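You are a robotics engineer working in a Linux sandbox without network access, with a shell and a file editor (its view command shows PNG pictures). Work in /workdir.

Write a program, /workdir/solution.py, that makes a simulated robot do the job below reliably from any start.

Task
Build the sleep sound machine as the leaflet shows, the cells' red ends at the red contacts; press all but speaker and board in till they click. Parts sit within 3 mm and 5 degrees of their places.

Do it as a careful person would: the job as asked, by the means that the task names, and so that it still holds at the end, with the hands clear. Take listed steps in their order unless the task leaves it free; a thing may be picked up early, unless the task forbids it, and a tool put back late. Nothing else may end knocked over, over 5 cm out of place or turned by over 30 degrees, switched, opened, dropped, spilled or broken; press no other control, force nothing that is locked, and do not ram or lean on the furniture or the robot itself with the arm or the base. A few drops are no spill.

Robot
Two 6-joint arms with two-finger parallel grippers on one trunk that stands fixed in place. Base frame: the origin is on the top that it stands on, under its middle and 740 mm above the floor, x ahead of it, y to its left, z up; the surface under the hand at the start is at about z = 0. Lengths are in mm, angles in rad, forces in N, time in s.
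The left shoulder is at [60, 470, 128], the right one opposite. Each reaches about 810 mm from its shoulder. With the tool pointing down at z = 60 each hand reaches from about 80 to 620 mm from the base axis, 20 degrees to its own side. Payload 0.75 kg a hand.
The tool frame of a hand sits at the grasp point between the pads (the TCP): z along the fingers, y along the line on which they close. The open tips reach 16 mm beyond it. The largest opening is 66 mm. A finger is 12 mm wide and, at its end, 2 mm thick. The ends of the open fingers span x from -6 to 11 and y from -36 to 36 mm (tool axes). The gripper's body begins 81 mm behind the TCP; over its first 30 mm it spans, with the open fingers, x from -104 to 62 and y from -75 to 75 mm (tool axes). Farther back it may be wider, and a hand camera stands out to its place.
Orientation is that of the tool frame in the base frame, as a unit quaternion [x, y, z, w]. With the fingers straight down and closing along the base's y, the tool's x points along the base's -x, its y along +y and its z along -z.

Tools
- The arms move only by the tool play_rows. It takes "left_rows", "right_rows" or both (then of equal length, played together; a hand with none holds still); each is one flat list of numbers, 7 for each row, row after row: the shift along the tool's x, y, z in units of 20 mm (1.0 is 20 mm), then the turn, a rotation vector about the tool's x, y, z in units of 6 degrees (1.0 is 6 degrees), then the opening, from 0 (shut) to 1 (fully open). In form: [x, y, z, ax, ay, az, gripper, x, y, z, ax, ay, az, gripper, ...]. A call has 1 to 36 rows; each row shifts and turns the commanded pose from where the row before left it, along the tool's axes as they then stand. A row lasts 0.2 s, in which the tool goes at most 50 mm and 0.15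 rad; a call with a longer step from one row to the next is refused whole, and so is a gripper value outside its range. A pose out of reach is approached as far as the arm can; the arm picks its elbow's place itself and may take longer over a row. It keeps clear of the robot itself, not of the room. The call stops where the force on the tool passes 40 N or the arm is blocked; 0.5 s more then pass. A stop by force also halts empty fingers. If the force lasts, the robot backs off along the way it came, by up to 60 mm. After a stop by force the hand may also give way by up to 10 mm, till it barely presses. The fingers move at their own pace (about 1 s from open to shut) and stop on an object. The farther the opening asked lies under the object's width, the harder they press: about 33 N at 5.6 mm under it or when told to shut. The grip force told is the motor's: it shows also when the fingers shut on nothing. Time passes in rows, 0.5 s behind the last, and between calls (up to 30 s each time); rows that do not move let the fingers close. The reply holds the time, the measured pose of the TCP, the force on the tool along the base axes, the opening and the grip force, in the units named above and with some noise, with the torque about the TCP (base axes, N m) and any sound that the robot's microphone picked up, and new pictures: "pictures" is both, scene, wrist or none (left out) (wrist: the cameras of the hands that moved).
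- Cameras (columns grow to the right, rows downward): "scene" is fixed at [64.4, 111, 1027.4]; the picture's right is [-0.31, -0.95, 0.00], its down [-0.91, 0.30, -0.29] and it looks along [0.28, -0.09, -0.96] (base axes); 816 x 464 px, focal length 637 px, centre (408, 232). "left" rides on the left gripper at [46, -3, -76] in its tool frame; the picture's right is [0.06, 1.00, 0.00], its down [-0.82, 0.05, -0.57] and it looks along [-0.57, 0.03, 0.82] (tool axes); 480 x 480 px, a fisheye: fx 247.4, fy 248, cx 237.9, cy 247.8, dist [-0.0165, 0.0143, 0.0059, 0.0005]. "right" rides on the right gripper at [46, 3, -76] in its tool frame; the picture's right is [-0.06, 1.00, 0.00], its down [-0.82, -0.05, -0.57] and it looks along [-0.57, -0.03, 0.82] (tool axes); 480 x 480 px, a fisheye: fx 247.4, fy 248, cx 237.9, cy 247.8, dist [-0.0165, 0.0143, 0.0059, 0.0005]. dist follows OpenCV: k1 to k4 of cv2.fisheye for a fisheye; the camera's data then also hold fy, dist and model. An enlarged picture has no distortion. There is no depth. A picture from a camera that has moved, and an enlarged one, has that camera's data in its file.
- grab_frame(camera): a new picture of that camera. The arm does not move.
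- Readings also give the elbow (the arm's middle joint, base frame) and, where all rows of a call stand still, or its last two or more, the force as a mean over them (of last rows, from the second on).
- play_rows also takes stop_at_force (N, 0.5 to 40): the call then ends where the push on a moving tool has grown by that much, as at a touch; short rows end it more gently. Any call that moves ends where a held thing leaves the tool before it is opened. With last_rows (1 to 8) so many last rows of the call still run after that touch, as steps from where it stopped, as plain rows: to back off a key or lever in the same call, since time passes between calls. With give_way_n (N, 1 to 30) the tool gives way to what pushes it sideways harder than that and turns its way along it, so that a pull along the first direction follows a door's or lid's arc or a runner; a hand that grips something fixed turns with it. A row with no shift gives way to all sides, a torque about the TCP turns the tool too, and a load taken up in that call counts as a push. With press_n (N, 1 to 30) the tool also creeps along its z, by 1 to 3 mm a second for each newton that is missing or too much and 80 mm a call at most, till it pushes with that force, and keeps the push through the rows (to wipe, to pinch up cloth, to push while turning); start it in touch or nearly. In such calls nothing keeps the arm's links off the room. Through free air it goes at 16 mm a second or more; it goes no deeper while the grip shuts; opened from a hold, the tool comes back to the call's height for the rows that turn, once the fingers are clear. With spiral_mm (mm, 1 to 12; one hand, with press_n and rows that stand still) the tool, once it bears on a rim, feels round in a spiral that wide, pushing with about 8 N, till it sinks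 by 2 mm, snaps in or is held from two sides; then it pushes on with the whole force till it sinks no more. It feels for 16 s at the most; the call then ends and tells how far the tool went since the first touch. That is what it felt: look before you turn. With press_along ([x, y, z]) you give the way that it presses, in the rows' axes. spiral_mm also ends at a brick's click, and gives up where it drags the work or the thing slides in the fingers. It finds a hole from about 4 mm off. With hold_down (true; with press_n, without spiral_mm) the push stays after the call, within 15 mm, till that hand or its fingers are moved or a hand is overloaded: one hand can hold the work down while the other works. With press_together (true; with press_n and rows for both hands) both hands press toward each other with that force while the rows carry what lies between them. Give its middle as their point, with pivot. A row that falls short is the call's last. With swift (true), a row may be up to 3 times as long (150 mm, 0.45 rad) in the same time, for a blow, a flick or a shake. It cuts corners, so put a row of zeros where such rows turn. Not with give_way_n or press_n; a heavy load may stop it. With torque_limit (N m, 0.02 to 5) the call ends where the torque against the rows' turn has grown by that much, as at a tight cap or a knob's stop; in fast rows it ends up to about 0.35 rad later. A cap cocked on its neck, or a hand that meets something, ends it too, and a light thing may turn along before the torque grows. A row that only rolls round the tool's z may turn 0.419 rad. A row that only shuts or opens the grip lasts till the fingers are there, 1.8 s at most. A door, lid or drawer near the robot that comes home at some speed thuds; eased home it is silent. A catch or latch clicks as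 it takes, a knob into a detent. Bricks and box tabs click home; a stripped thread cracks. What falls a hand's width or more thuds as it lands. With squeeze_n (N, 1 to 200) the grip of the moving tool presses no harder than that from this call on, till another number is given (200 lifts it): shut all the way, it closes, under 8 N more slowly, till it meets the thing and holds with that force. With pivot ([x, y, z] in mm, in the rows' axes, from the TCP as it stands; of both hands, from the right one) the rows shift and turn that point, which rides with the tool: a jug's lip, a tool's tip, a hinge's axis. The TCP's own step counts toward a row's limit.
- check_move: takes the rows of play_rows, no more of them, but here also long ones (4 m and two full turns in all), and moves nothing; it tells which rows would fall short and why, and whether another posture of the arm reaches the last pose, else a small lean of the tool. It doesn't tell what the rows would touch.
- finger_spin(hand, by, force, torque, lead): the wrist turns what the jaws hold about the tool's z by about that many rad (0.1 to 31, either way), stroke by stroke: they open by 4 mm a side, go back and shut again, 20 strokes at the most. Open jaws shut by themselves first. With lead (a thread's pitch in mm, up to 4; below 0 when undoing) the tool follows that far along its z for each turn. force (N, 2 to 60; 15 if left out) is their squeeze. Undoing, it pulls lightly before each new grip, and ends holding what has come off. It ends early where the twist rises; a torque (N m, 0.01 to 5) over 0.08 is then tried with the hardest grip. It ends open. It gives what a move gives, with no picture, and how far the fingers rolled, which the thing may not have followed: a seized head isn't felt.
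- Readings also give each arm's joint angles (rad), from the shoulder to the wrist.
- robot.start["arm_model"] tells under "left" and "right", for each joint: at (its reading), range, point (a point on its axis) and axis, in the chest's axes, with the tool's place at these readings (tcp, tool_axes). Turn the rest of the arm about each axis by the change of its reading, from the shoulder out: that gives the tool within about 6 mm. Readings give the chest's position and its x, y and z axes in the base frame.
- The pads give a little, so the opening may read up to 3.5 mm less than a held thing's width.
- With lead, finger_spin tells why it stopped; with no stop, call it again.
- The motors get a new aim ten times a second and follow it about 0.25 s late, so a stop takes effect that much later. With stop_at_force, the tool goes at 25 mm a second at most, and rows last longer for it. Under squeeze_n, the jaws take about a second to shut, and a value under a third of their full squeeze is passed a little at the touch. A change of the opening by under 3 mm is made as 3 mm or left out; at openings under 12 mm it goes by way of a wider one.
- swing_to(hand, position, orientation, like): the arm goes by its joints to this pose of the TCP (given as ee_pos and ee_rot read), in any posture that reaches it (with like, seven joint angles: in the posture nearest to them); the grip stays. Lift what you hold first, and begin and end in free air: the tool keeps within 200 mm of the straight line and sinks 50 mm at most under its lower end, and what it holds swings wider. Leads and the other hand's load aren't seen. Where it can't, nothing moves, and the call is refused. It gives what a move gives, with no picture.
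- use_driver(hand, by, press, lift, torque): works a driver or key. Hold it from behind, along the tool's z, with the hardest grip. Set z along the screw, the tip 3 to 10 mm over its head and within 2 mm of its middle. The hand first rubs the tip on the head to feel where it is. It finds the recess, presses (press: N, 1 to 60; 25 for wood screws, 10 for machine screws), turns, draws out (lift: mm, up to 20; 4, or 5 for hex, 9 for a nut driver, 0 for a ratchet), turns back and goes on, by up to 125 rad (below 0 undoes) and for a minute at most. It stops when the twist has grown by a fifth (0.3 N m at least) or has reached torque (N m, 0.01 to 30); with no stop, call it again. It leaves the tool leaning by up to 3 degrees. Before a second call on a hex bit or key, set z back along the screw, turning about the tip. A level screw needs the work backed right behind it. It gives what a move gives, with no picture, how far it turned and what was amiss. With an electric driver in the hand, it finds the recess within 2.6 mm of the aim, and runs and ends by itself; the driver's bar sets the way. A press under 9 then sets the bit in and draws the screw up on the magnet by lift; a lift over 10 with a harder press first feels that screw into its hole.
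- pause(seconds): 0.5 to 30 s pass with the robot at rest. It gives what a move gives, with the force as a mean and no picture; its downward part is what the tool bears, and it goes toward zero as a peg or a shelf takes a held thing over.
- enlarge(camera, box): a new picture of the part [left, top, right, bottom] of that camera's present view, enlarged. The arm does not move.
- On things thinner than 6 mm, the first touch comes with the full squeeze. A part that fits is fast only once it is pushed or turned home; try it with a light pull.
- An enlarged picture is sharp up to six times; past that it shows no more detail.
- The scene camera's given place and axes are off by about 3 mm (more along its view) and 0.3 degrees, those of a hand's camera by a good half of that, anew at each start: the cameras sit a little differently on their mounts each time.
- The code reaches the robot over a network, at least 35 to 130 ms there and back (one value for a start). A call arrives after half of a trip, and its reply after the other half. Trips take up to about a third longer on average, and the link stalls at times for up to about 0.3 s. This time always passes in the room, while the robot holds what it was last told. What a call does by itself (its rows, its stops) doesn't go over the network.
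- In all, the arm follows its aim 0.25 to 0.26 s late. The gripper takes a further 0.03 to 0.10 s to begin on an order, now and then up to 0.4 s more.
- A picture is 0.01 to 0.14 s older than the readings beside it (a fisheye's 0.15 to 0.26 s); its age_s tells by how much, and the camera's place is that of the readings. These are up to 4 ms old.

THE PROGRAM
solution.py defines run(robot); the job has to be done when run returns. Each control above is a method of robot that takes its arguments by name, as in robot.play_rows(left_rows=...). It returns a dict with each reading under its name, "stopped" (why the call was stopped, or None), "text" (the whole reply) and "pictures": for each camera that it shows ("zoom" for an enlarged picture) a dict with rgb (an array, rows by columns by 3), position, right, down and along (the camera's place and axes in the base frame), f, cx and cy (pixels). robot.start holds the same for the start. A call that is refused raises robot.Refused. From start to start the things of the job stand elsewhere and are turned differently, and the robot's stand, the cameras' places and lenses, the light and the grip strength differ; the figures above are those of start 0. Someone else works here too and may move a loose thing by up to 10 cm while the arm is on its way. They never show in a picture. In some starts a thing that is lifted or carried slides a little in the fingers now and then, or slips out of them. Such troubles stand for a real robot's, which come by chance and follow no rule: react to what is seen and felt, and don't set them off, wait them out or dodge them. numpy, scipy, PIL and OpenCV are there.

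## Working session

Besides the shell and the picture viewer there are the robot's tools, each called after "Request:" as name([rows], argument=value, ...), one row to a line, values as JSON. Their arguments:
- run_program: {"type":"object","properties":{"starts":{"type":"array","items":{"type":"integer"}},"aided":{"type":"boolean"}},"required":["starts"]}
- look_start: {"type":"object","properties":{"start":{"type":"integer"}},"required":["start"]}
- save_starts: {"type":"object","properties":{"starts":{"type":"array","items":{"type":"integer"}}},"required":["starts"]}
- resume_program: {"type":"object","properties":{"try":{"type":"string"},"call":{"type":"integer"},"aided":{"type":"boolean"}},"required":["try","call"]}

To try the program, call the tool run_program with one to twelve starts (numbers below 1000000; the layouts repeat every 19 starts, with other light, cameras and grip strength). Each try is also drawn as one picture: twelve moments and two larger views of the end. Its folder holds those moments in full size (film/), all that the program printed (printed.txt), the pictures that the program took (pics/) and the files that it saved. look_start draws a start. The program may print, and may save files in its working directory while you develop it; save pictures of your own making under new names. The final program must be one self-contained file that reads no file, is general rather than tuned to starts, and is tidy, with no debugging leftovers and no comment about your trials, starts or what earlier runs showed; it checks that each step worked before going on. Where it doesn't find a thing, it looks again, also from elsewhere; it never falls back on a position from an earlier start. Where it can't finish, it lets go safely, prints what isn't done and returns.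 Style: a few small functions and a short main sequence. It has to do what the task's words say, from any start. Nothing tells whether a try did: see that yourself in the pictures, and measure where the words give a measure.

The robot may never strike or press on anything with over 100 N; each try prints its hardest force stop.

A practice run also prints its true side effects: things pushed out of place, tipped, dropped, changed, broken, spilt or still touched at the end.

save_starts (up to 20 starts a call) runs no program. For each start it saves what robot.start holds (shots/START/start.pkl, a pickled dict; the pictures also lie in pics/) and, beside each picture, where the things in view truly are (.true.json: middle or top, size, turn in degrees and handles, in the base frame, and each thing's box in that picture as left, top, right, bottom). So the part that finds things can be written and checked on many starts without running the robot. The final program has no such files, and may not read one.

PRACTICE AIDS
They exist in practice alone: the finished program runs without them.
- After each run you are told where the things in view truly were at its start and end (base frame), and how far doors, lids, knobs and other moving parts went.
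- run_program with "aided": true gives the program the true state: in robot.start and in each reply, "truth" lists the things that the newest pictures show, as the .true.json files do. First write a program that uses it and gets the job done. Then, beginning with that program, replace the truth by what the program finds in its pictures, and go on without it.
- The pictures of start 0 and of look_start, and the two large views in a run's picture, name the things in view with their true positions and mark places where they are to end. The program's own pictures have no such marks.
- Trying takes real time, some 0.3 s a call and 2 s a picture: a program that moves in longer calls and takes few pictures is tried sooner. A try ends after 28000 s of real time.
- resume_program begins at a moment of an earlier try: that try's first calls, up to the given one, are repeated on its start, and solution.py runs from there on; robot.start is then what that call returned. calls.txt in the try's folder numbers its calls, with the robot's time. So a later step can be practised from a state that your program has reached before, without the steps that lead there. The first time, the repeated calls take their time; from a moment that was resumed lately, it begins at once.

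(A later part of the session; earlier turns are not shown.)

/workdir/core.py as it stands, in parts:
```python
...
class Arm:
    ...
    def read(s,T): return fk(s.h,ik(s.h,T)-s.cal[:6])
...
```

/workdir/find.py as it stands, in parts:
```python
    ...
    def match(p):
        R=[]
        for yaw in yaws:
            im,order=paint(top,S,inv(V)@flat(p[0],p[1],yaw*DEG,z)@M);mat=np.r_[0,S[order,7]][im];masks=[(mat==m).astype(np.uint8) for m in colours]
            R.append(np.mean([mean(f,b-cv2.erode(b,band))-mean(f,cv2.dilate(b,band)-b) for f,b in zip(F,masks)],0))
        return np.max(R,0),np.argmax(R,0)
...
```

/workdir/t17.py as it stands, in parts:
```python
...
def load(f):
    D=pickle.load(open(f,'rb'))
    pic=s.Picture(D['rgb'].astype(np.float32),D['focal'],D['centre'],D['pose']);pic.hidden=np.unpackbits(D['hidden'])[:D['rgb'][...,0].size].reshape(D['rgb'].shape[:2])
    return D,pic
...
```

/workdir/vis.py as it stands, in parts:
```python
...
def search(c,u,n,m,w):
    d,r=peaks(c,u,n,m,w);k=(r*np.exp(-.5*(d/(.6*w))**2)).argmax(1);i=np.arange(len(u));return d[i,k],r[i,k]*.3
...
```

Request:
run_program(starts=[4003,4002,4011,4004,4007,4010], aided=true)

```text
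start 4003: the program ran to its end; ended at 1336 s after 577 calls; force stops 0; side effects: none; picture: runs/065_start4003/film.png
truly, at the start (base frame, mm): sound machine chassis middle [273.0, 74.0, 17.0], turned 26.0 degrees; small speaker middle [243.0, 244.0, 19.0], turned -85.0 degrees; circuit board middle [315.0, 335.0, 28.0], turned -100.0 degrees; lithium cell middle [212.0, 347.0, 11.0], turned -85.0 degrees; lithium cell middle [257.0, 350.0, 11.0], turned 95.0 degrees; sound machine cover middle [338.0, -207.0, 25.0], turned -91.0 degrees; speaker grille middle [236.0, -150.0, 12.0], turned -91.0 degrees; sound cartridge middle [270.0, -265.0, 23.0], turned -91.0 degrees; power button middle [265.0, -210.0, 11.0], turned -91.0 degrees; control knob middle [215.0, -204.0, 12.0], turned -91.0 degrees; control knob middle [77.0, -312.0, 8.0], turned -13.0 degrees; cover tray middle [280.0, -206.0, 6.0], turned -91.0 degrees; leaflet middle [525.0, -7.0, 133.0], turned -88.0 degrees; cell tray middle [286.0, 300.0, 7.0], turned -85.0 degrees
truly, at the end (base frame, mm): sound machine chassis middle [246.0, -111.0, 22.0], turned 4.0 degrees; small speaker middle [196.0, -113.0, 30.0], turned -123.0 degrees; circuit board middle [274.0, -105.0, 46.0], turned 6.0 degrees; lithium cell middle [273.0, -96.0, 20.0], turned 5.0 degrees; lithium cell middle [275.0, -122.0, 25.0], turned 4.0 degrees; sound machine cover middle [246.0, -109.0, 32.0], turned 5.0 degrees; speaker grille middle [196.0, -109.0, 54.0], turned -101.0 degrees; sound cartridge middle [243.0, -281.0, 9.0], turned -33.0 degrees; power button middle [280.0, -257.0, 11.0], turned -84.0 degrees; control knob middle [225.0, -259.0, 12.0], turned -84.0 degrees; control knob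 middle [77.0, -312.0, 8.0], turned -13.0 degrees; cell tray middle [286.0, 300.0, 7.0], turned -85.0 degrees; cover tray middle [291.0, -250.0, 6.0], turned -82.0 degrees

start 4002: the program ran to its end; ended at 1047 s after 459 calls; force stops 3, the hardest at 43 N; side effects: none; picture: runs/065_start4002/film.png
truly, at the start (base frame, mm): sound machine chassis middle [359.0, -14.0, 17.0], turned -8.0 degrees; small speaker middle [284.0, 202.0, 19.0], turned -84.0 degrees; circuit board middle [382.0, 270.0, 28.0], turned -57.0 degrees; lithium cell middle [251.0, 304.0, 11.0], turned -84.0 degrees; lithium cell middle [296.0, 309.0, 11.0], turned 96.0 degrees; sound machine cover middle [378.0, -265.0, 25.0], turned -90.0 degrees; speaker grille middle [275.0, -210.0, 12.0], turned -90.0 degrees; sound cartridge middle [312.0, -325.0, 23.0], turned -90.0 degrees; power button middle [305.0, -270.0, 11.0], turned -90.0 degrees; control knob middle [255.0, -265.0, 12.0], turned -90.0 degrees; control knob middle [180.0, -330.0, 8.0], turned -178.0 degrees; cover tray middle [320.0, -265.0, 6.0], turned -90.0 degrees; cell tray middle [327.0, 259.0, 7.0], turned -84.0 degrees; leaflet middle [577.0, -91.0, 133.0], turned -93.0 degrees
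truly, at the end (base frame, mm): sound machine chassis middle [354.0, -18.0, 17.0], turned -10.0 degrees; small speaker middle [305.0, -9.0, 25.0], turned 116.0 degrees; circuit board middle [381.0, -23.0, 41.0], turned -10.0 degrees; lithium cell middle [384.0, -10.0, 17.0], turned -10.0 degrees; lithium cell middle [380.0, -35.0, 17.0], turned -10.0 degrees; sound machine cover middle [354.0, -18.0, 27.0], turned -9.0 degrees; speaker grille middle [305.0, -10.0, 49.0], turned -145.0 degrees; sound cartridge middle [393.0, -10.0, 48.0], turned -9.0 degrees; power button middle [347.0, -17.0, 51.0], turned 61.0 degrees; control knob middle [407.0, -38.0, 52.0], turned 79.0 degrees; control knob middle [372.0, -32.0, 52.0], turned -37.0 degrees; cover tray middle [317.0, -268.0, 6.0], turned -91.0 degrees; cell tray middle [327.0, 259.0, 7.0], turned -84.0 degrees; leaflet middle [577.0, -91.0, 133.0], turned -93.0 degrees

start 4011: the program ran to its end; ended at 973 s after 473 calls; force stops 5, the hardest at 41 N; side effects: none; picture: runs/065_start4011/film.png
truly, at the start (base frame, mm): sound machine chassis middle [258.0, -24.0, 17.0], turned -89.0 degrees; small speaker middle [189.0, 190.0, 19.0], turned -88.0 degrees; circuit board middle [158.0, 345.0, 25.0], turned 170.0 degrees; lithium cell middle [163.0, 293.0, 11.0], turned -88.0 degrees; lithium cell middle [208.0, 296.0, 11.0], turned 92.0 degrees; sound machine cover middle [278.0, -265.0, 25.0], turned -90.0 degrees; speaker grille middle [175.0, -210.0, 12.0], turned -90.0 degrees; sound cartridge middle [212.0, -325.0, 23.0], turned -90.0 degrees; power button middle [205.0, -270.0, 11.0], turned -90.0 degrees; control knob middle [155.0, -265.0, 12.0], turned -90.0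 degrees; control knob middle [70.0, -295.0, 8.0], turned 86.0 degrees; leaflet middle [501.0, -41.0, 133.0], turned -90.0 degrees; cell tray middle [235.0, 244.0, 7.0], turned -88.0 degrees; cover tray middle [220.0, -265.0, 6.0], turned -90.0 degrees
truly, at the end (base frame, mm): sound machine chassis middle [257.0, -24.0, 17.0], turned -89.0 degrees; small speaker middle [255.0, 26.0, 25.0], turned -87.0 degrees; circuit board middle [257.0, -53.0, 41.0], turned -89.0 degrees; lithium cell middle [270.0, -52.0, 17.0], turned -88.0 degrees; lithium cell middle [244.0, -53.0, 17.0], turned -89.0 degrees; sound machine cover middle [257.0, -24.0, 27.0], turned -89.0 degrees; speaker grille middle [255.0, 26.0, 49.0], turned -30.0 degrees; sound cartridge middle [272.0, -63.0, 48.0], turned -89.0 degrees; power button middle [257.0, -18.0, 51.0], turned -98.0 degrees; control knob middle [247.0, -45.0, 52.0], turned -46.0 degrees; control knob middle [248.0, -81.0, 52.0], turned -1.0 degrees; cell tray middle [235.0, 244.0, 7.0], turned -88.0 degrees; cover tray middle [220.0, -265.0, 6.0], turned -90.0 degrees; leaflet middle [501.0, -41.0, 133.0], turned -90.0 degrees

start 4004: the program ran to its end; ended at 931 s after 433 calls; force stops 4, the hardest at 49 N; side effects: none; picture: runs/065_start4004/film.png
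truly, at the start (base frame, mm): sound machine chassis middle [333.0, 17.0, 17.0], turned -91.0 degrees; small speaker middle [290.0, 240.0, 19.0], turned -83.0 degrees; circuit board middle [396.0, 290.0, 26.0], turned -168.0 degrees; lithium cell middle [255.0, 341.0, 11.0], turned -83.0 degrees; lithium cell middle [299.0, 347.0, 11.0], turned 97.0 degrees; sound machine cover middle [380.0, -233.0, 25.0], turned -97.0 degrees; speaker grille middle [284.0, -166.0, 12.0], turned -97.0 degrees; sound cartridge middle [307.0, -285.0, 23.0], turned -97.0 degrees; power button middle [307.0, -229.0, 11.0], turned -97.0 degrees; control knob middle [258.0, -219.0, 12.0], turned -97.0 degrees; control knob middle [222.0, -300.0, 12.0], turned 64.0 degrees; cover tray middle [322.0, -226.0, 6.0], turned -97.0 degrees; cell tray middle [331.0, 297.0, 7.0], turned -83.0 degrees; leaflet middle [585.0, 24.0, 133.0], turned -87.0 degrees
truly, at the end (base frame, mm): sound machine chassis middle [331.0, 13.0, 17.0], turned -90.0 degrees; small speaker middle [332.0, 63.0, 25.0], turned -98.0 degrees; circuit board middle [331.0, -15.0, 41.0], turned -90.0 degrees; lithium cell middle [344.0, -15.0, 17.0], turned -91.0 degrees; lithium cell middle [318.0, -15.0, 17.0], turned -90.0 degrees; sound machine cover middle [331.0, 13.0, 27.0], turned -90.0 degrees; speaker grille middle [331.0, 63.0, 49.0], turned -96.0 degrees; sound cartridge middle [346.0, -25.0, 48.0], turned 91.0 degrees; power button middle [331.0, 20.0, 51.0], turned 128.0 degrees; control knob middle [321.0, -43.0, 52.0], turned -96.0 degrees; control knob middle [321.0, -7.0, 52.0], turned -175.0 degrees; cell tray middle [331.0, 297.0, 7.0], turned -83.0 degrees; cover tray middle [319.0, -229.0, 6.0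], turned -97.0 degrees

start 4007: the program ran to its end; ended at 1006 s after 481 calls; force stops 5, the hardest at 40 N; side effects: none; picture: runs/065_start4007/film.png
truly, at the start (base frame, mm): sound machine chassis middle [276.0, 13.0, 17.0], turned -160.0 degrees; small speaker middle [224.0, 254.0, 19.0], turned -97.0 degrees; circuit board middle [288.0, 175.0, 23.0], turned 74.0 degrees; lithium cell middle [216.0, 361.0, 11.0], turned -97.0 degrees; lithium cell middle [261.0, 355.0, 11.0], turned 83.0 degrees; sound machine cover middle [328.0, -215.0, 25.0], turned -90.0 degrees; speaker grille middle [225.0, -160.0, 12.0], turned -90.0 degrees; sound cartridge middle [262.0, -275.0, 23.0], turned -90.0 degrees; power button middle [255.0, -220.0, 11.0], turned -90.0 degrees; control knob middle [205.0, -215.0, 12.0], turned -90.0 degrees; control knob middle [179.0, -254.0, 12.0], turned -56.0 degrees; leaflet middle [528.0, -74.0, 133.0], turned -93.0 degrees; cover tray middle [270.0, -215.0, 6.0], turned -90.0 degrees; cell tray middle [279.0, 299.0, 7.0], turned -97.0 degrees
truly, at the end (base frame, mm): sound machine chassis middle [276.0, 12.0, 17.0], turned -160.0 degrees; small speaker middle [323.0, 29.0, 25.0], turned -91.0 degrees; circuit board middle [249.0, 2.0, 41.0], turned -160.0 degrees; lithium cell middle [254.0, -10.0, 17.0], turned -160.0 degrees; lithium cell middle [245.0, 15.0, 17.0], turned -160.0 degrees; sound machine cover middle [276.0, 12.0, 27.0], turned -160.0 degrees; speaker grille middle [323.0, 29.0, 49.0], turned 143.0 degrees; sound cartridge middle [244.0, -16.0, 48.0], turned 20.0 degrees; power button middle [282.0, 14.0, 51.0], turned -59.0 degrees; control knob middle [219.0, 2.0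, 52.0], turned -40.0 degrees; control knob middle [253.0, 14.0, 52.0], turned -171.0 degrees; cell tray middle [278.0, 299.0, 7.0], turned -97.0 degrees; cover tray middle [268.0, -218.0, 6.0], turned -91.0 degrees; leaflet middle [528.0, -74.0, 133.0], turned -93.0 degrees

start 4010: the program ran to its end; ended at 968 s after 452 calls; force stops 3, the hardest at 40 N; side effects: none; picture: runs/065_start4010/film.png
truly, at the start (base frame, mm): sound machine chassis middle [230.0, 22.0, 17.0], turned 168.0 degrees; small speaker middle [222.0, 233.0, 19.0], turned -90.0 degrees; circuit board middle [350.0, 190.0, 25.0], turned 140.0 degrees; lithium cell middle [200.0, 338.0, 11.0], turned -90.0 degrees; lithium cell middle [245.0, 338.0, 11.0], turned 90.0 degrees; sound machine cover middle [334.0, -208.0, 25.0], turned -86.0 degrees; speaker grille middle [228.0, -160.0, 12.0], turned -86.0 degrees; sound cartridge middle [272.0, -272.0, 23.0], turned -86.0 degrees; power button middle [262.0, -218.0, 11.0], turned -86.0 degrees; control knob middle [212.0, -216.0, 12.0], turned -86.0 degrees; control knob middle [-6.0, -233.0, 8.0], turned -46.0 degrees; cover tray middle [276.0, -212.0, 6.0], turned -86.0 degrees; leaflet middle [526.0, 63.0, 133.0], turned -92.0 degrees; cell tray middle [270.0, 285.0, 7.0], turned -90.0 degrees
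truly, at the end (base frame, mm): sound machine chassis middle [229.0, 21.0, 17.0], turned 167.0 degrees; small speaker middle [278.0, 10.0, 25.0], turned -89.0 degrees; circuit board middle [202.0, 27.0, 41.0], turned 167.0 degrees; lithium cell middle [199.0, 15.0, 17.0], turned 167.0 degrees; lithium cell middle [205.0, 40.0, 17.0], turned 167.0 degrees; sound machine cover middle [229.0, 21.0, 27.0], turned 167.0 degrees; speaker grille middle [278.0, 10.0, 49.0], turned -70.0 degrees; sound cartridge middle [189.0, 14.0, 48.0], turned -13.0 degrees; power button middle [236.0, 19.0, 51.0], turned -116.0 degrees; control knob middle [212.0, 35.0, 52.0], turned 51.0 degrees; control knob middle [177.0, 43.0, 52.0], turned 167.0 degrees; cell tray middle [270.0, 285.0, 7.0], turned -90.0 degrees; cover tray middle [273.0, -215.0, 6.0], turned -87.0 degrees; leaflet middle [526.0, 63.0, 133.0], turned -92.0 degrees
```

```bash
cd /workdir; cp cand_v5.py solution.py; for d in runs/065_*; do echo == $d; grep -E "SKIP|FAKE|LEFT|DONE|built|Stopped|Traceback|stopped|^[a-z]+: " $d/log.txt | cut -c1-110 | tr '\n' ';'; echo; done
```

```text
== runs/065_start4002
DONE cell ['snap'];DONE cell ['snap'];DONE speaker [];DONE board [];SKIP cover;DONE cover ['snap'];SKIP grille;LEFT LOOSE grille [];FAKE pop snap;DONE cartridge ['pop', 'snap', 'snap'];DONE button ['snap'];DONE knob ['snap'];FAKE pop;   [414] stopped in row 2 (right hand): the force on the tool passed its limit at 42 N (the readings are from ;   [426] stopped in row 2 (right hand): the force on the tool passed its limit at 40 N (the readings are from ;   [441] stopped in row 2 (right hand): the force on the tool passed its limit at 43 N (the readings are from ;DONE knob ['pop', 'snap', 'snap'];The sleep sound machine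 is built.;
== runs/065_start4003
DONE cell ['snap'];DONE cell ['snap'];DONE speaker [];DONE board [];SKIP cover;DONE cover ['snap'];DONE grille ['snap'];SKIP cartridge;SKIP cartridge;cartridge: the chassis is not to be seen;SKIP cartridge;SKIP cartridge;SKIP cartridge;SKIP cartridge;SKIP cartridge;SKIP cartridge;SKIP cartridge;SKIP cartridge;SKIP cartridge;SKIP cartridge;cartridge: the cartridge does not go into its seat;cartridge: the cartridge is no longer under the hand;cartridge: the fingers are 0.0 mm apart on the cartridge;cartridge: the cartridge is no longer under the hand;cartridge: the fingers are 0.0 mm apart on the cartridge;cartridge: the fingers are 0.0 mm apart on the cartridge;cartridge: the fingers are 0.0 mm apart on the cartridge;Stopped: the cartridge could not be fitted. Not fitted: cartridge, button, knob, knob;
== runs/065_start4004
DONE cell ['snap'];DONE cell ['snap'];DONE speaker [];DONE board [];SKIP cover;DONE cover ['snap'];SKIP grille;LEFT LOOSE grille [];FAKE pop snap;DONE cartridge ['pop', 'snap', 'snap'];DONE button ['snap'];DONE knob ['snap'];FAKE pop;   [390] stopped in row 2 (right hand): the force on the tool passed its limit at 49 N (the readings are from ;   [402] stopped in row 2 (right hand): the force on the tool passed its limit at 40 N (the readings are from ;   [414] stopped in row 2 (right hand): the force on the tool passed its limit at 40 N (the readings are from ;   [427] stopped in row 3 (right hand): the force on the tool passed its limit at 40 N (the readings are from ;DONE knob ['pop', 'snap', 'snap'];The sleep sound machine is built.;
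== runs/065_start4007
DONE cell ['snap'];DONE cell ['snap'];DONE speaker [];DONE board [];SKIP cover;DONE cover ['snap'];DONE grille ['snap'];FAKE pop snap;DONE cartridge ['pop', 'snap', 'snap'];SKIP button;LEFT LOOSE button [];DONE knob ['snap'];FAKE pop;   [411] stopped in row 2 (right hand): the force on the tool passed its limit at 40 N (the readings are from ;   [424] stopped in row 2 (right hand): the force on the tool passed its limit at 40 N (the readings are from ;   [438] stopped in row 2 (right hand): the force on the tool passed its limit at 40 N (the readings are from ;   [451] stopped in row 2 (right hand): the force on the tool passed its limit at 40 N (the readings are from ;   [464] stopped in row 2 (right hand): the force on the tool passed its limit at 40 N (the readings are from ;DONE knob ['pop', 'snap', 'snap'];The sleep sound machine is built.;
== runs/065_start4010
DONE cell ['snap'];DONE cell ['snap'];DONE speaker [];DONE board [];SKIP cover;DONE cover ['snap'];SKIP grille;LEFT LOOSE grille [];FAKE pop snap;DONE cartridge ['pop', 'snap', 'snap'];DONE button ['snap'];DONE knob ['snap'];FAKE pop;   [408] stopped in row 2 (right hand): the force on the tool passed its limit at 40 N (the readings are from ;   [422] stopped in row 2 (right hand): the force on the tool passed its limit at 40 N (the readings are from ;   [435] stopped in row 2 (right hand): the force on the tool passed its limit at 40 N (the readings are from ;DONE knob ['pop', 'snap', 'snap'];The sleep sound machine is built.;
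== runs/065_start4011
DONE cell ['snap'];DONE cell ['snap'];DONE speaker [];DONE board [];SKIP cover;DONE cover ['snap'];DONE grille ['snap'];FAKE pop snap;DONE cartridge ['pop', 'snap', 'snap'];SKIP button;LEFT LOOSE button [];DONE knob ['snap'];FAKE pop;   [402] stopped in row 2 (right hand): the force on the tool passed its limit at 40 N (the readings are from ;   [416] stopped in row 2 (right hand): the force on the tool passed its limit at 41 N (the readings are from ;   [430] stopped in row 2 (right hand): the force on the tool passed its limit at 40 N (the readings are from ;   [444] stopped in row 2 (right hand): the force on the tool passed its limit at 40 N (the readings are from ;   [457] stopped in row 2 (right hand): the force on the tool passed its limit at 40 N (the readings are from ;DONE knob ['pop', 'snap', 'snap'];The sleep sound machine is built.;
```

```bash
cd /workdir; cmp solution.py cand_v5.py && echo "v5 in place"; awk '/^===== 3/{p=1} p' runs/065_start4003/log.txt | grep -E "SEATED|TRUTH|=====" | cut -c1-200 | head; awk '/^===== 6/{p=1} p' runs/065_start4003/log.txt | grep -v "^  fit.*cartridge\|settle" | head -90 | cut -c1-130
```

```text
v5 in place
===== 3 call 166 t 383
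SEATED board [-0.18  0.18  0.01 -0.25 -0.51 -0.13] 0.72
TRUTH [('chassis', [271.0, 79.0, 17.0], 29.0, 0, [0.0, 34.0]), ('t board', [295.0, 93.0, 41.0], 30.0, 0, [27.0, 55.0])]
===== 4 call 192 t 444
SEATED cover [-0.16 -0.6   0.27 -0.9   0.31  0.06] 0.83
TRUTH [('chassis', [270.0, 81.0, 17.0], 30.0, 0, [0.0, 34.0]), ('e cover', [270.0, 80.0, 28.0], 30.0, 0, [7.0, 49.0])]
SEATED cover [-0.17 -0.68  0.32 -1.02  0.37  0.09] 0.83
TRUTH [('chassis', [270.0, 80.0, 17.0], 30.0, 0, [0.0, 34.0]), ('e cover', [270.0, 80.0, 27.0], 30.0, 0, [6.0, 48.0])]
===== 5 call 241 t 570
SEATED grille [-1.71  0.23  4.29 -0.35  8.24 -0.06] 0.59
===== 6 call 274 t 636
  plan cartridge 11.7 axis [-0.53  0.   -0.85] w 9
  match 276 cartridge 0.82+0.98 [ 270.  -262.8    4.6] 89
  match 276 cartridge 0.65+0.61 [ 270.  -269.4    4.9] 90
  match 276 cartridge 0.55+0.60 [ 270.1 -254.     5.3] 89
  plan cartridge 11.7 axis [-0.53  0.   -0.85] w 9
   grasp [-0.68  0.35  0.1 ]
   width 7.8
  held [-0.27  0.   -0.13  0.01  0.31  0.16] 1.10
  held [-0.01 -0.07  0.03  0.02 -0.19  0.08] 1.18
  fit 287 chassis 1.03 [ 0.47 -0.24 -0.3  -0.06 -0.26 -0.15]
  fit 287 chassis 1.03 [ 0.   -0.   -0.3  -0.06 -0.25 -0.  ]
  fit 287 chassis 1.03 [-0.    0.   -0.3  -0.06 -0.25 -0.  ]
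  held [-0.03 -0.02  0.02  0.05  0.01 -0.08] 1.33
  held [ 0.   -0.02 -0.2  -0.03 -0.49 -0.03] 1.28
  push 0 [ 1.11 -0.17  5.55 -0.18 -0.05  0.04] F [-0.4 -0.2  7.7] 7.8
  push 4 [ 1.19  0.05  5.47 -0.28 -0.28  0.15] F [ 0.6  5.4 10.3] 7.8
SKIP cartridge
  push 1 [ 1.2   0.04  5.48 -0.35 -0.3   0.39] F [-0.7 -3.3  6.2] 7.8
  held [-0.01  0.03 -0.06  0.1  -0.24 -0.11] 1.28
   off [0.87 0.54 5.53]
  fit 299 chassis 0.09 [-2.85  9.88 -0.17 -0.04  0.07 -3.62]
  fit 299 chassis 0.15 [ 8.08  2.12  0.1   0.04 -0.03 -3.1 ]
  fit 299 chassis 0.15 [ 0.    0.   -0.03  0.05 -0.02 -0.12]
  match 301 chassis 0.66+0.89 [239.9  84.5   0. ] 46
  match 301 chassis 0.42+0.45 [170.5  12.7   0.2] -134
  fit 303 chassis 0.76 [ 0.47 -0.17 -0.16 -0.09  0.1  -0.12]
  fit 303 chassis 0.76 [-0.    0.01 -0.15 -0.09  0.1  -0.  ]
  fit 303 chassis 0.76 [ 0.   -0.01 -0.16 -0.09  0.1   0.  ]
  held [ 0.27 -0.02  1.1  -0.1  -0.21  0.03] 1.30
  held [-0.01  0.02  0.12  0.01  0.51 -0.06] 1.33
  push 0 [ 0.95  1.29  7.11  0.05 -0.37 -0.01] F [0.3 1.5 6.5] 7.8
  push 4 [ 0.29  0.84  6.19 -0.08 -0.23  0.22] F [1.1 8.  7.3] 7.8
SKIP cartridge
  push 1 [ 0.29  0.84  6.19 -0.11 -0.22  0.32] F [-0.2 -1.2  5.7] 7.8
  held [ 0.01  0.    0.07  0.02  0.34 -0.  ] 1.31
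   off [-0.26  0.96  6.14]
  fit 315 chassis 0.08 [ 1.5   9.13  0.08  0.03 -0.03  0.16]
  fit 315 chassis 0.07 [ 5.59  5.56  0.06 -0.02  0.   -3.54]
  fit 315 chassis 0.06 [ 0.01  0.04 -0.01 -0.01  0.    0.03]
  match 317 chassis 0.75+0.80 [229.2  42.8  -0.1] 40
  match 317 chassis 0.43+0.41 [153.7 -22.5   0.2] -138
  fit 319 chassis 0.23 [ 0.03 -0.57 -0.27 -0.09 -0.06 -0.39]
  fit 319 chassis 0.23 [-0.   -0.   -0.28 -0.09 -0.06 -0.01]
  fit 319 chassis 0.23 [ 0.01 -0.01 -0.27 -0.09 -0.05  0.01]
  match 321 chassis 0.72+0.81 [229.3  42.5  -0.9] 40
  match 321 chassis 0.37+0.45 [456.5 -42.3   0.1] 93
  fit 323 chassis 0.23 [ 0.57 -0.73 -0.33 -0.12  0.03  0.41]
  fit 323 chassis 0.24 [ 0.03 -0.06 -0.37 -0.13  0.01  0.04]
  fit 323 chassis 0.23 [-0.03  0.07 -0.32 -0.12  0.03 -0.04]
  match 325 chassis 0.42+0.87 [229.4  42.7  -0.5] 40
  fit 327 chassis 0.22 [ 0.57 -1.33 -0.24 -0.14  0.02  0.4 ]
  fit 327 chassis 0.22 [ 0.03 -0.11 -0.34 -0.14 -0.01  0.05]
  fit 327 chassis 0.21 [-0.03  0.08 -0.25 -0.16  0.01 -0.03]
  match 329 chassis 0.56+0.52 [233.   36.8   0.3] 32
  fit 331 chassis 0.12 [ 1.34 -2.57 -0.09 -0.03 -0.04  6.67]
  fit 331 chassis 0.23 [-0.03  9.74 -0.16 -0.03 -0.07  0.67]
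  fit 331 chassis 0.23 [ 0.01  0.01 -0.21 -0.02 -0.08 -0.03]
  match 333 chassis 0.26+0.36 [456.4 -44.8  -0.1] 93
  match 333 chassis 0.25+0.34 [267.4  73.8   0. ] -140
  match 335 chassis 0.74+0.73 [228.7  43.   -0.8] 40
  match 335 chassis 0.38+0.34 [152.9 -21.7  -0.6] -140
  fit 337 chassis 0.22 [ 0.64 -0.8  -0.24 -0.12 -0.05 -1.27]
  fit 337 chassis 0.22 [ 0.01 -0.67 -0.18 -0.09  0.01  0.66]
  fit 337 chassis 0.22 [ 0.04 -0.55  0.13 -0.12  0.05  0.65]
cartridge: the chassis is not to be seen
  push 2 [-267.35 -274.53  -18.96    1.13    0.05 -136.87] F [-1.8 -0.9  8.4] 7.8
  match 352 cartridge 0.85+0.62 [ 269.5 -264.8    4.3] 89
  match 352 button 0.60+0.90 [ 262.6 -210.7    4.1] -0
  match 352 knob 0.98+1.07 [ 212.6 -204.7    3.8] 0
  survey [ 270.34 -263.11] [('cartridge', 269, -265), ('button', 263, -211), ('knob', 213, -205)]
  plan cartridge 9.9 axis [-0.41  0.   -0.91] w 9
  match 354 cartridge 0.89+0.88 [ 268.5 -265.7    4.7] 89
  plan cartridge 9.9 axis [-0.41  0.   -0.91] w 9
   grasp [0.21 1.88 1.36]
   width 7.8
  held [-0.15 -0.14 -1.32 -0.05  0.25 -0.07] 0.90
  held [ 0.02  0.02 -0.09  0.01 -0.05  0.03] 1.09
  fit 365 chassis 0.09 [-0.92 -6.16  0.09  0.05 -0.01  3.92]
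  fit 365 chassis 0.13 [-0.43 -5.06 -0.1  -0.02 -0.02 -2.6 ]
  fit 365 chassis 0.13 [-0.02  0.01 -0.1  -0.02 -0.01  0.  ]
  match 367 chassis 0.75+0.81 [229.3  42.1  -0.4] 40
  match 367 chassis 0.47+0.47 [152.7 -21.9  -0. ] -140
  fit 369 chassis 0.99 [ 0.23 -0.01  0.26 -0.05  0.24 -0.19]
  fit 369 chassis 1.00 [-0.    0.    0.26 -0.06  0.24 -0.  ]
  fit 369 chassis 0.99 [ 0.    0.    0.26 -0.05  0.24 -0.  ]
  held [-0.    0.09 -0.    0.01  0.05 -0.03] 1.18
  held [-0.01  0.    0.03 -0.02 -0.05 -0.04] 1.26
  push 0 [ 1.39  0.23  6.67  0.1  -0.21 -0.02] F [-1.   0.8  5. ] 7.8
  push 4 [ 1.32  0.16  6.17  0.08 -0.2   0.08] F [1.2 2.9 5.6] 7.8
```

View /workdir/runs/065_start4003/film.png

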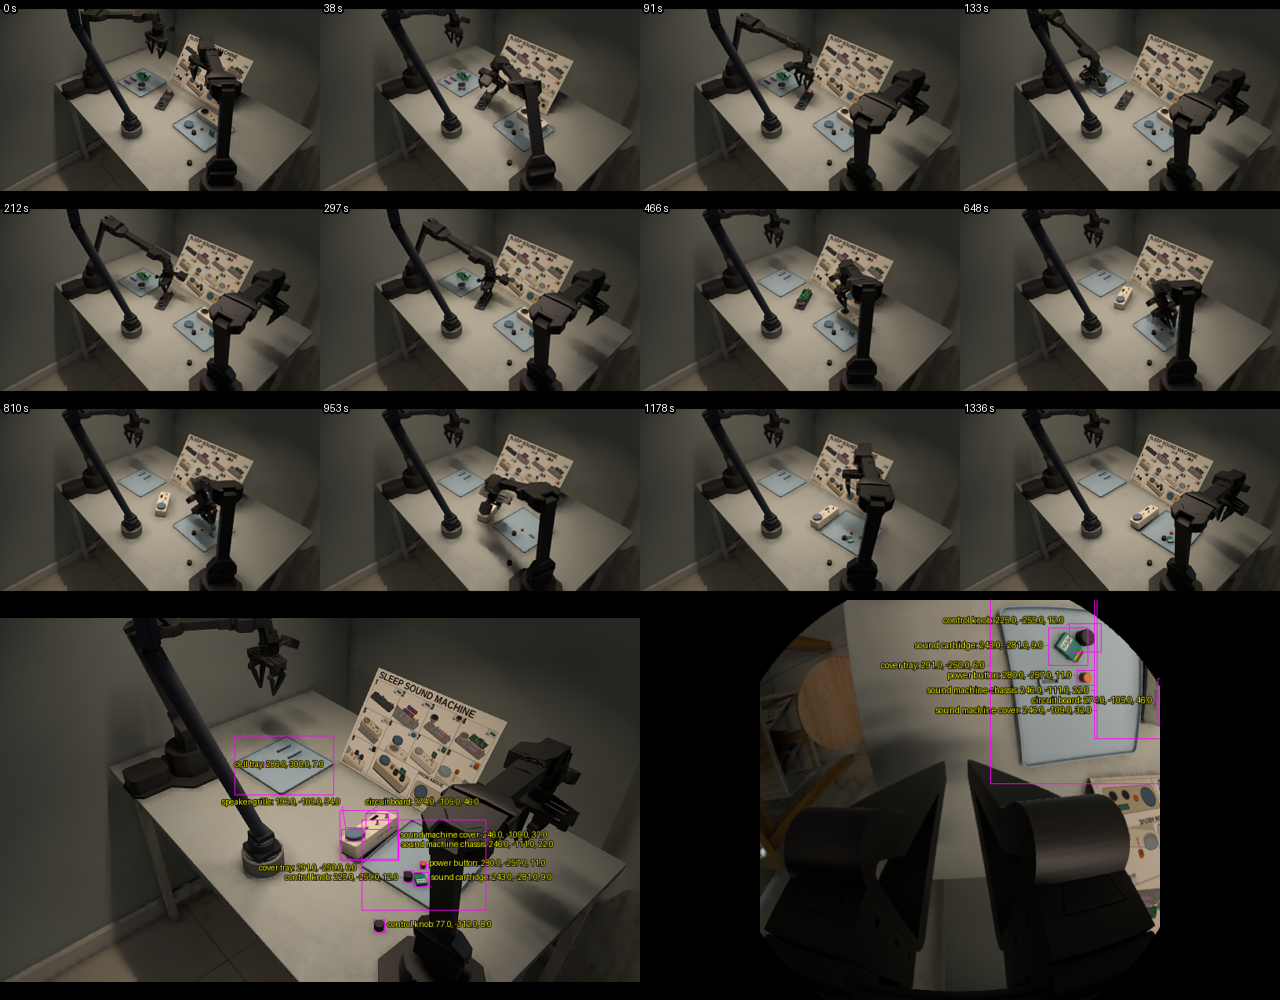

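```bash
cd /workdir; python3 - <<'E'
import glob,re
for f in sorted(glob.glob('/workdir/runs/*/log.txt')):
    if int(f.split('/')[3][:3])<33: continue
    t=open(f).read();m=re.search(r'===== 6.*?(?======|\Z)',t,re.S)
    if not m: continue
    out=[];ax=re.findall(r'plan cartridge \S+ axis \[ *(\S+).* w (\d+)',m[0])
    for l in m[0].split('\n'):
        p=re.match(r'  push (\d+) \[(.*?)\]',l)
        if p:
            v=[float(x) for x in p[2].split()];F=int(p[1])
            if F==0: out.append('|(%.1f,%.1f)%.1f'%tuple(v[:3]))
            elif F==4: out.append('%.1f'%v[2])
            last=F
        if 'snap' in l and 'heard' in l: out.append('S>%d'%last)
    print(f.split('/')[3].replace('_start',':'),ax[-1][0] if ax else '',' '.join(out)[:90],end=' ;  ')
E
cat pd.py | head -20
```

```text
033:10 0. |(0.4,-0.4)5.5 5.4 S>20 ;  033:11 -0.14 |(1.2,0.7)7.2 6.7 S>20 ;  033:12 -0.28 |(-0.2,0.2)7.6 7.1 S>24 ;  033:13 -0.53 |(0.6,0.6)6.7 6.2 S>16 ;  033:15 -0. |(-0.3,-0.1)6.3 5.9 S>20 ;  033:17 0. |(-1.0,-0.1)5.4 5.2 S>16 ;  033:18 0. |(-0.6,0.6)5.7 5.2 S>16 ;  035:11 -0.14 |(1.7,-1.4)6.4 6.2 S>16 ;  035:16 0. |(0.5,0.3)5.3 5.3 S>16 ;  035:40 -0. |(-0.9,0.2)6.5 6.1 S>12 ;  036:5 0. |(-0.3,0.4)8.5 8.5 S>20 ;  037:41 0.14 |(-0.2,0.5)5.2 5.2 S>12 ;  037:42 0. |(-0.6,0.5)5.3 5.1 S>16 ;  037:43 0. |(0.3,0.5)6.1 5.5 S>20 ;  037:44 -0.28 |(0.4,0.3)5.8 5.5 S>20 ;  037:46 0. |(-0.5,-1.1)5.7 5.5 S>20 ;  037:47 0. |(-0.8,0.8)5.8 5.5 S>24 ;  037:48 0. |(-0.7,-0.8)6.1 5.4 S>20 ;  037:49 -0.14 |(1.9,0.2)7.0 6.7 S>28 ;  037:50 -0.28 |(0.1,0.8)5.9 5.7 S>20 ;  037:51 -0.53 |(0.7,0.8)6.7 6.1 S>20 ;  038:45 -0. |(-0.3,-0.9)6.5 6.5 S>16 ;  041:3 0.14 |(0.3,0.4)4.9 4.9 S>24 ;  041:53 -0. |(0.6,0.9)5.3 5.0 S>16 ;  041:54 0. |(0.3,0.6)6.1 6.1 S>28 ;  041:55 0. |(0.2,-0.3)5.3 5.2 S>20 ;  041:56 0.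 |(-0.2,0.1)6.4 5.6 S>16 ;  041:57 -0.53 |(1.3,0.9)6.4 6.0 S>12 ;  041:58 0. |(-0.3,-0.6)5.8 4.5 S>20 ;  041:59 -0. |(-0.6,0.5)6.7 6.2 S>20 ;  041:60 0.14 |(-1.0,0.7)4.8 4.8 S>16 ;  041:64 -0. |(0.5,-1.5)6.6 6.3 S>12 ;  041:68 -0.14 |(1.1,0.4)6.2 5.6 S>12 ;  041:71 -0. |(-1.5,0.8)6.3 5.9 S>16 ;  042:101 -0.28 |(1.9,0.7)6.8 6.8 S>20 ;  042:102 -0. |(-0.5,-0.8)6.3 5.8 S>16 ;  042:103 0. |(0.1,-0.3)6.1 5.6 S>20 ;  042:104 -0. |(-0.8,-0.5)7.1 7.1 S>24 ;  042:105 0. |(-0.5,-0.4)5.5 5.0 S>24 ;  042:106 -0. |(0.7,0.1)5.4 5.4 S>20 ;  042:107 -0.28 |(0.7,1.4)6.0 5.7 S>16 ;  042:108 0.53 |(0.9,0.4)6.8 5.8 S>20 ;  042:109 0. |(-1.0,-0.7)5.3 5.2 S>16 ;  042:110 0. |(0.1,0.9)5.7 5.5 S>24 ;  042:111 0. |(0.9,0.4)6.2 5.5 S>16 ;  042:112 0. |(-0.8,-1.0)5.6 4.9 S>20 ;  046:125 -0.14 |(1.5,0.9)5.4 5.2 S>12 ;  046:126 -0.28 |(0.8,1.1)8.3 7.6 S>12 ;  046:127 -0.53 |(1.3,0.3)6.2 6.2 S>16 ;  046:128 0. |(-0.9,0.3)6.1 5.7 S>24 ;  046:129 -0. |(1.0,0.8)6.0 5.1 S>16 ;  046:130 0. |(0.2,0.9)6.7 5.9 S>20 ;  046:131 0. |(-1.2,-0.6)5.3 5.2 S>24 ;  046:132 0. |(-0.2,0.5)6.9 6.9 S>28 ;  046:133 -0.53 -0.1 |(1.0,0.8)7.5 6.8 S>20 ;  046:134 0. |(-0.1,-0.3)5.6 5.5 S>28 ;  046:135 -0. |(-0.7,0.5)5.8 5.4 S>12 ;  046:136 0.14 |(-0.3,0.2)5.3 4.2 S>16 ;  065:4002 -0.28 |(-0.5,-0.2)5.5 5.5 S>24 ;  065:4003 0. |(1.1,-0.2)5.5 5.5 |(0.9,1.3)7.1 6.2 |(1.4,0.2)6.7 6.2 |(1.4,0.2)6.2 6.0 |(2.3,0.1)6.4 6.4 ;  065:4004 0. |(-1.7,-1.1)6.2 5.9 S>16 ;  065:4007 0. |(-0.3,-0.1)5.4 4.9 S>20 ;  065:4010 0. |(-0.1,-0.9)5.6 5.5 S>24 ;  065:4011 -0. |(-0.6,0.1)6.3 6.2 S>12 ;  """pd.py run:id … : logged pictures side by side, with the truth of one thing"""
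import sys,glob,cv2,pickle,numpy as np
ims=[]
for a in sys.argv[2:]:
    r,i=a.split(':');d=pickle.load(open(glob.glob('/workdir/runs/%s/dev/%04d.pkl'%(r,int(i)))[0],'rb'))
    im=cv2.resize(d['rgb'][...,::-1].copy(),(400,400));cv2.putText(im,a,(5,20),0,.6,(0,255,255),2);ims.append(im)
    print(a,[(t['centre'],t['size'],t['yaw'],t['tilt'],t['foot_top_z']) for t in d['truth'] or [] if sys.argv[1] in t['name'].split()[-1]])
while len(ims)%4 and len(ims)>4: ims.append(0*ims[0])
cv2.imwrite('/workdir/pics/v.png',np.vstack([np.hstack(ims[k:k+4]) for k in range(0,len(ims),4)]))
```

```bash
cd /workdir; python3 pd.py chassis 065_start4003:287 065_start4003:297 065_start4003:299 065_start4003:303 065_start4003:315 065_start4003:319 065_start4003:337 065_start4003:369 2>&1 | cut -c1-140; awk '/^===== 6/{p=1} p' runs/065_start4003/log.txt | grep -E "match . .*chassis|match [0-9]+ chassis 0.[6-9]|off |heard|^cartridge" | cut -c1-70 | tail -42
```

```text
065_start4003:287 [([270.0, 80.0, 17.0], [160.0, 58.0, 34.0], 30.0, 0, [0.0, 34.0])]
Traceback (most recent call last):
  File "/workdir/pd.py", line 5, in <module>
    r,i=a.split(':');d=pickle.load(open(glob.glob('/workdir/runs/%s/dev/%04d.pkl'%(r,int(i)))[0],'rb'))
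                                        ~~~~~~~~~~~~~~~~~~~~~~~~~~~~~~~~~~~~~~~~~~~~~~~~~~~~~^^^
IndexError: list index out of range
   off [0.87 0.54 5.53]
  match 301 chassis 0.66+0.89 [239.9  84.5   0. ] 46
   off [-0.26  0.96  6.14]
  match 317 chassis 0.75+0.80 [229.2  42.8  -0.1] 40
  match 321 chassis 0.72+0.81 [229.3  42.5  -0.9] 40
  match 335 chassis 0.74+0.73 [228.7  43.   -0.8] 40
cartridge: the chassis is not to be seen
  match 367 chassis 0.75+0.81 [229.3  42.1  -0.4] 40
   off [1.   0.78 6.36]
  match 383 chassis 0.74+0.80 [229.5  14.4  -0.7] 29
   off [1.26 0.71 5.86]
  match 399 chassis 0.74+0.75 [223.6 -13.3  -1.7] 21
   off [ 1.9  -0.1   6.36]
   off [0.91 0.53 6.17]
  match 427 chassis 0.65+0.66 [213.4 -39.5  -1.6] 14
   off [1.42 0.36 5.99]
   off [ 2.51 -1.05  6.56]
   off [2.09 2.27 7.73]
   off [ 0.15 -1.32  5.92]
   off [ 1.5  -1.01  6.91]
   off [-0.98  0.44  6.22]
cartridge: the cartridge does not go into its seat
cartridge: the cartridge is no longer under the hand
cartridge: the fingers are 0.0 mm apart on the cartridge
cartridge: the cartridge is no longer under the hand
cartridge: the fingers are 0.0 mm apart on the cartridge
cartridge: the fingers are 0.0 mm apart on the cartridge
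cartridge: the fingers are 0.0 mm apart on the cartridge
```

View /workdir/pics/v.png

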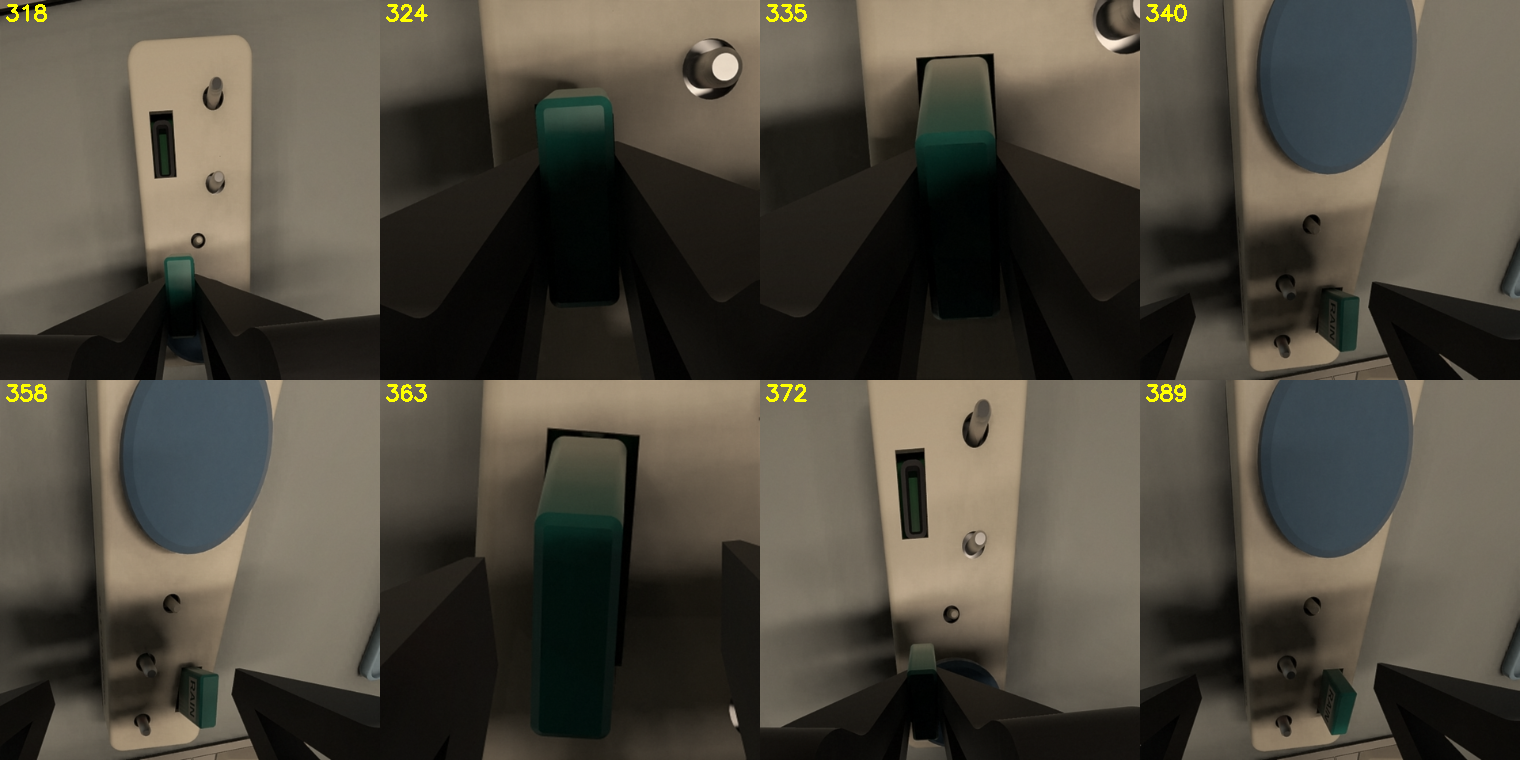

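```bash
cd /workdir; rm pics/v.png; python3 pd.py chassis $(for i in 287 299 303 315 319 327 337 369; do echo 065_start4003:$i; done) 2>&1 | cut -c1-140
```

```text
065_start4003:287 [([270.0, 80.0, 17.0], [160.0, 58.0, 34.0], 30.0, 0, [0.0, 34.0])]
065_start4003:299 [([243.0, 83.0, 17.0], [160.0, 58.0, 34.0], 46.0, 0, [0.0, 34.0])]
065_start4003:303 [([243.0, 83.0, 17.0], [160.0, 58.0, 34.0], 46.0, 0, [0.0, 34.0])]
065_start4003:315 [([232.0, 40.0, 17.0], [160.0, 58.0, 34.0], 39.0, 0, [0.0, 34.0])]
065_start4003:319 [([232.0, 40.0, 17.0], [160.0, 58.0, 34.0], 39.0, 0, [0.0, 34.0])]
065_start4003:327 [([232.0, 40.0, 17.0], [160.0, 58.0, 34.0], 39.0, 0, [0.0, 34.0])]
065_start4003:337 [([232.0, 40.0, 17.0], [160.0, 58.0, 34.0], 39.0, 0, [0.0, 34.0])]
065_start4003:369 [([232.0, 40.0, 17.0], [160.0, 58.0, 34.0], 39.0, 0, [0.0, 34.0])]
```

View /workdir/pics/v.png

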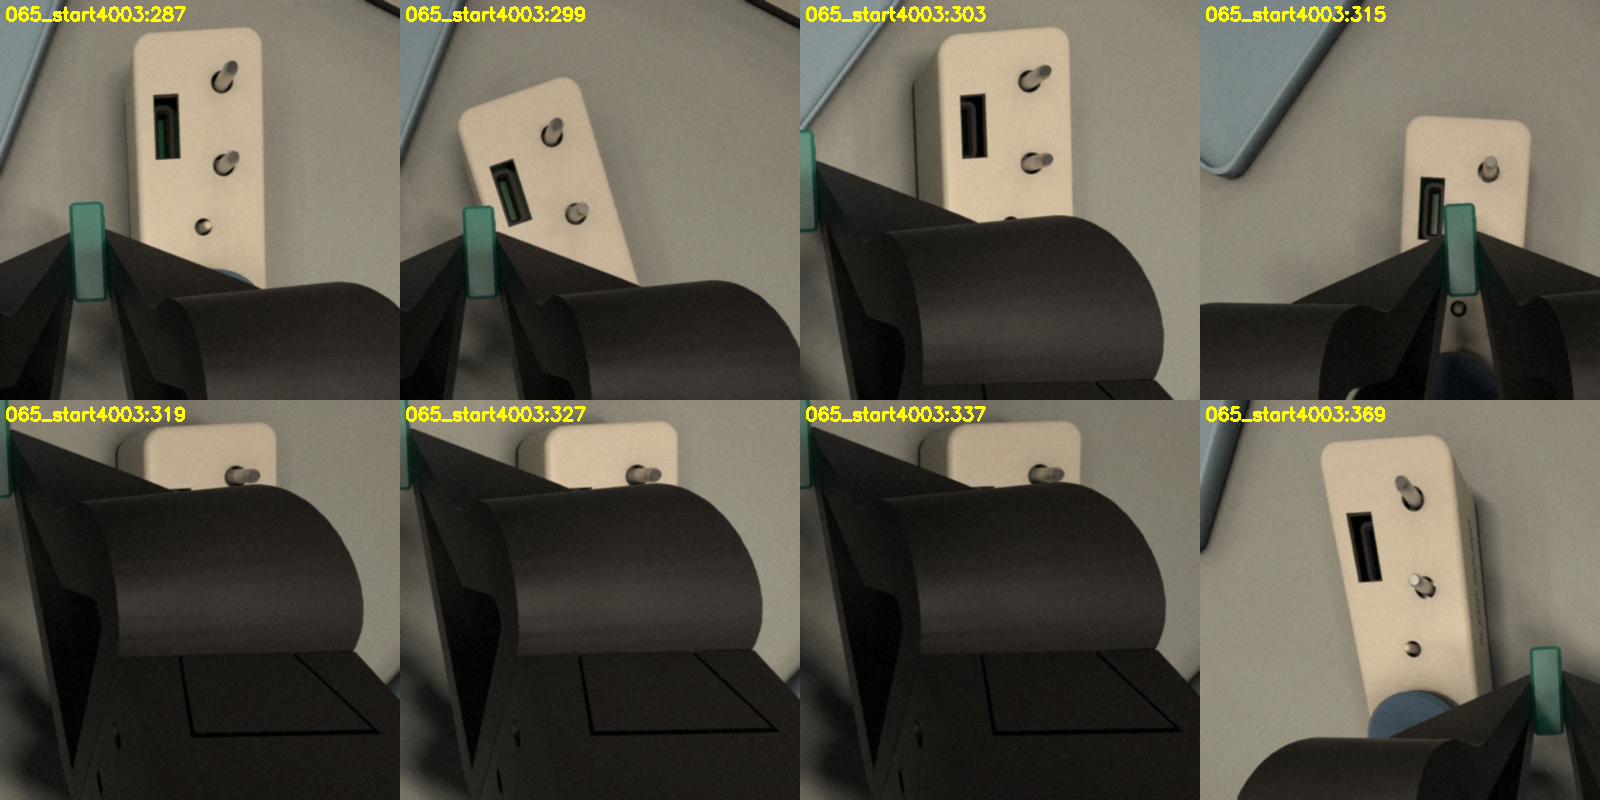

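```bash
cd /workdir; grep -n "def fill" -A22 src/c_vision.py; grep -n "def shows" -A8 src/c_vision.py; grep -n "def camera_mount" -A8 src/a_geometry.py; cat > hm.py <<'E'
import sys,glob,cv2,pickle,numpy as np
ims=[]
for a in sys.argv[1:]:
    r,i=a.split(':');d=pickle.load(open(glob.glob('/workdir/runs/%s/dev/%04d.pkl'%(r,int(i)))[0],'rb'))
    im=d['rgb'][...,::-1].copy();im=np.clip(im*1.8,0,255).astype('uint8');h,w=im.shape[:2];m=np.unpackbits(d['hidden'])[:h*w].reshape(h,w)
    cv2.drawContours(im,cv2.findContours(m,cv2.RETR_LIST,cv2.CHAIN_APPROX_NONE)[0],-1,(0,0,255),1)
    im=cv2.resize(im,(400,400));cv2.putText(im,'%s w%.0f'%(i,d['width']),(5,20),0,.6,(0,255,255),2);ims.append(im)
cv2.imwrite('/workdir/pics/v.png',np.hstack(ims))
E
python3 hm.py 065_start4003:315 065_start4003:319 065_start4003:317 065_start4003:352
```

```text
20:    def fill(self, image, T, points, value):
21-        hull = cv2.convexHull((np.clip(self.pixels(T, points), -5e3, 5e3) * 16).round().astype(np.int32))
22-        cv2.fillConvexPoly(image, hull, value, shift=4)
23-
24-    def paint(self, shape, T):
25-        """Draws a shape from back to front. Gives the layer in each pixel, and the solids in the layers' order."""
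26-        eye, layers = (inv(T) @ self.pose)[:3, 3], np.zeros_like(self.hidden)
27-        order = np.lexsort((-np.linalg.norm(shape[:, :2] - eye[:2], axis=1), shape[:, 6] > shape[:, 5],
28-                            np.round(shape[:, 5] * np.sign(eye[2] - shape[:, 5].mean()))))
29-        for layer, s in enumerate(shape[order], 1):
30-            rings = [np.c_[(outline(s) - inset * AROUND)[::4], np.full(45, z)]
31-                     for z, inset in ((s[5], 0), (s[6] - s[8], 0), (s[6], s[8]))]
32-            self.fill(layers, T, np.vstack(rings), layer)
33-        return layers, order
34-
35-    def hide(self, shape, T):
36-        self.hidden |= cv2.dilate(self.paint(shape, T)[0], np.ones((7, 7), np.uint8))
37-
38-    def shrunk(self, point, most):
39-        """The picture with at most so many pixels to a millimetre at this point."""
40-        scale = min(1, most * np.linalg.norm(point - self.pose[:3, 3]) / self.focal)
41-        size = [round(n * scale) for n in self.rgb.shape[1::-1]]
42-        scale = size[0] / self.rgb.shape[1]
16:    def shows(self, pixels):
17-        inside = ((pixels > 4) & (pixels < np.array(self.rgb.shape[1::-1]) - 5)).all(-1)
18-        return inside & (sample(self.hidden, pixels)[..., 0] == 0)
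19-
20-    def fill(self, image, T, points, value):
21-        hull = cv2.convexHull((np.clip(self.pixels(T, points), -5e3, 5e3) * 16).round().astype(np.int32))
22-        cv2.fillConvexPoly(image, hull, value, shift=4)
23-
24-    def paint(self, shape, T):
139:def camera_mount(side):
140-    s = SIDES[side]
141-    R = Rotation.align_vectors([[.0603 * s, .9982, 0], [-.5736, .0346 * s, .8184]], [[1, 0, 0], [0, 0, 1]])[0]
142-    return frame(R.as_matrix(), [46.3, -2.75 * s, -75.6])
143-
144-
145-def hand_points(opening):
146-    """Points on the hand's outside in the tool frame: 24 on the fingers' ends, then the rest."""
147-    ends = [[x, y * (opening / 2 + thick * k), z] for y in BOTH for k in (0, 1)
```

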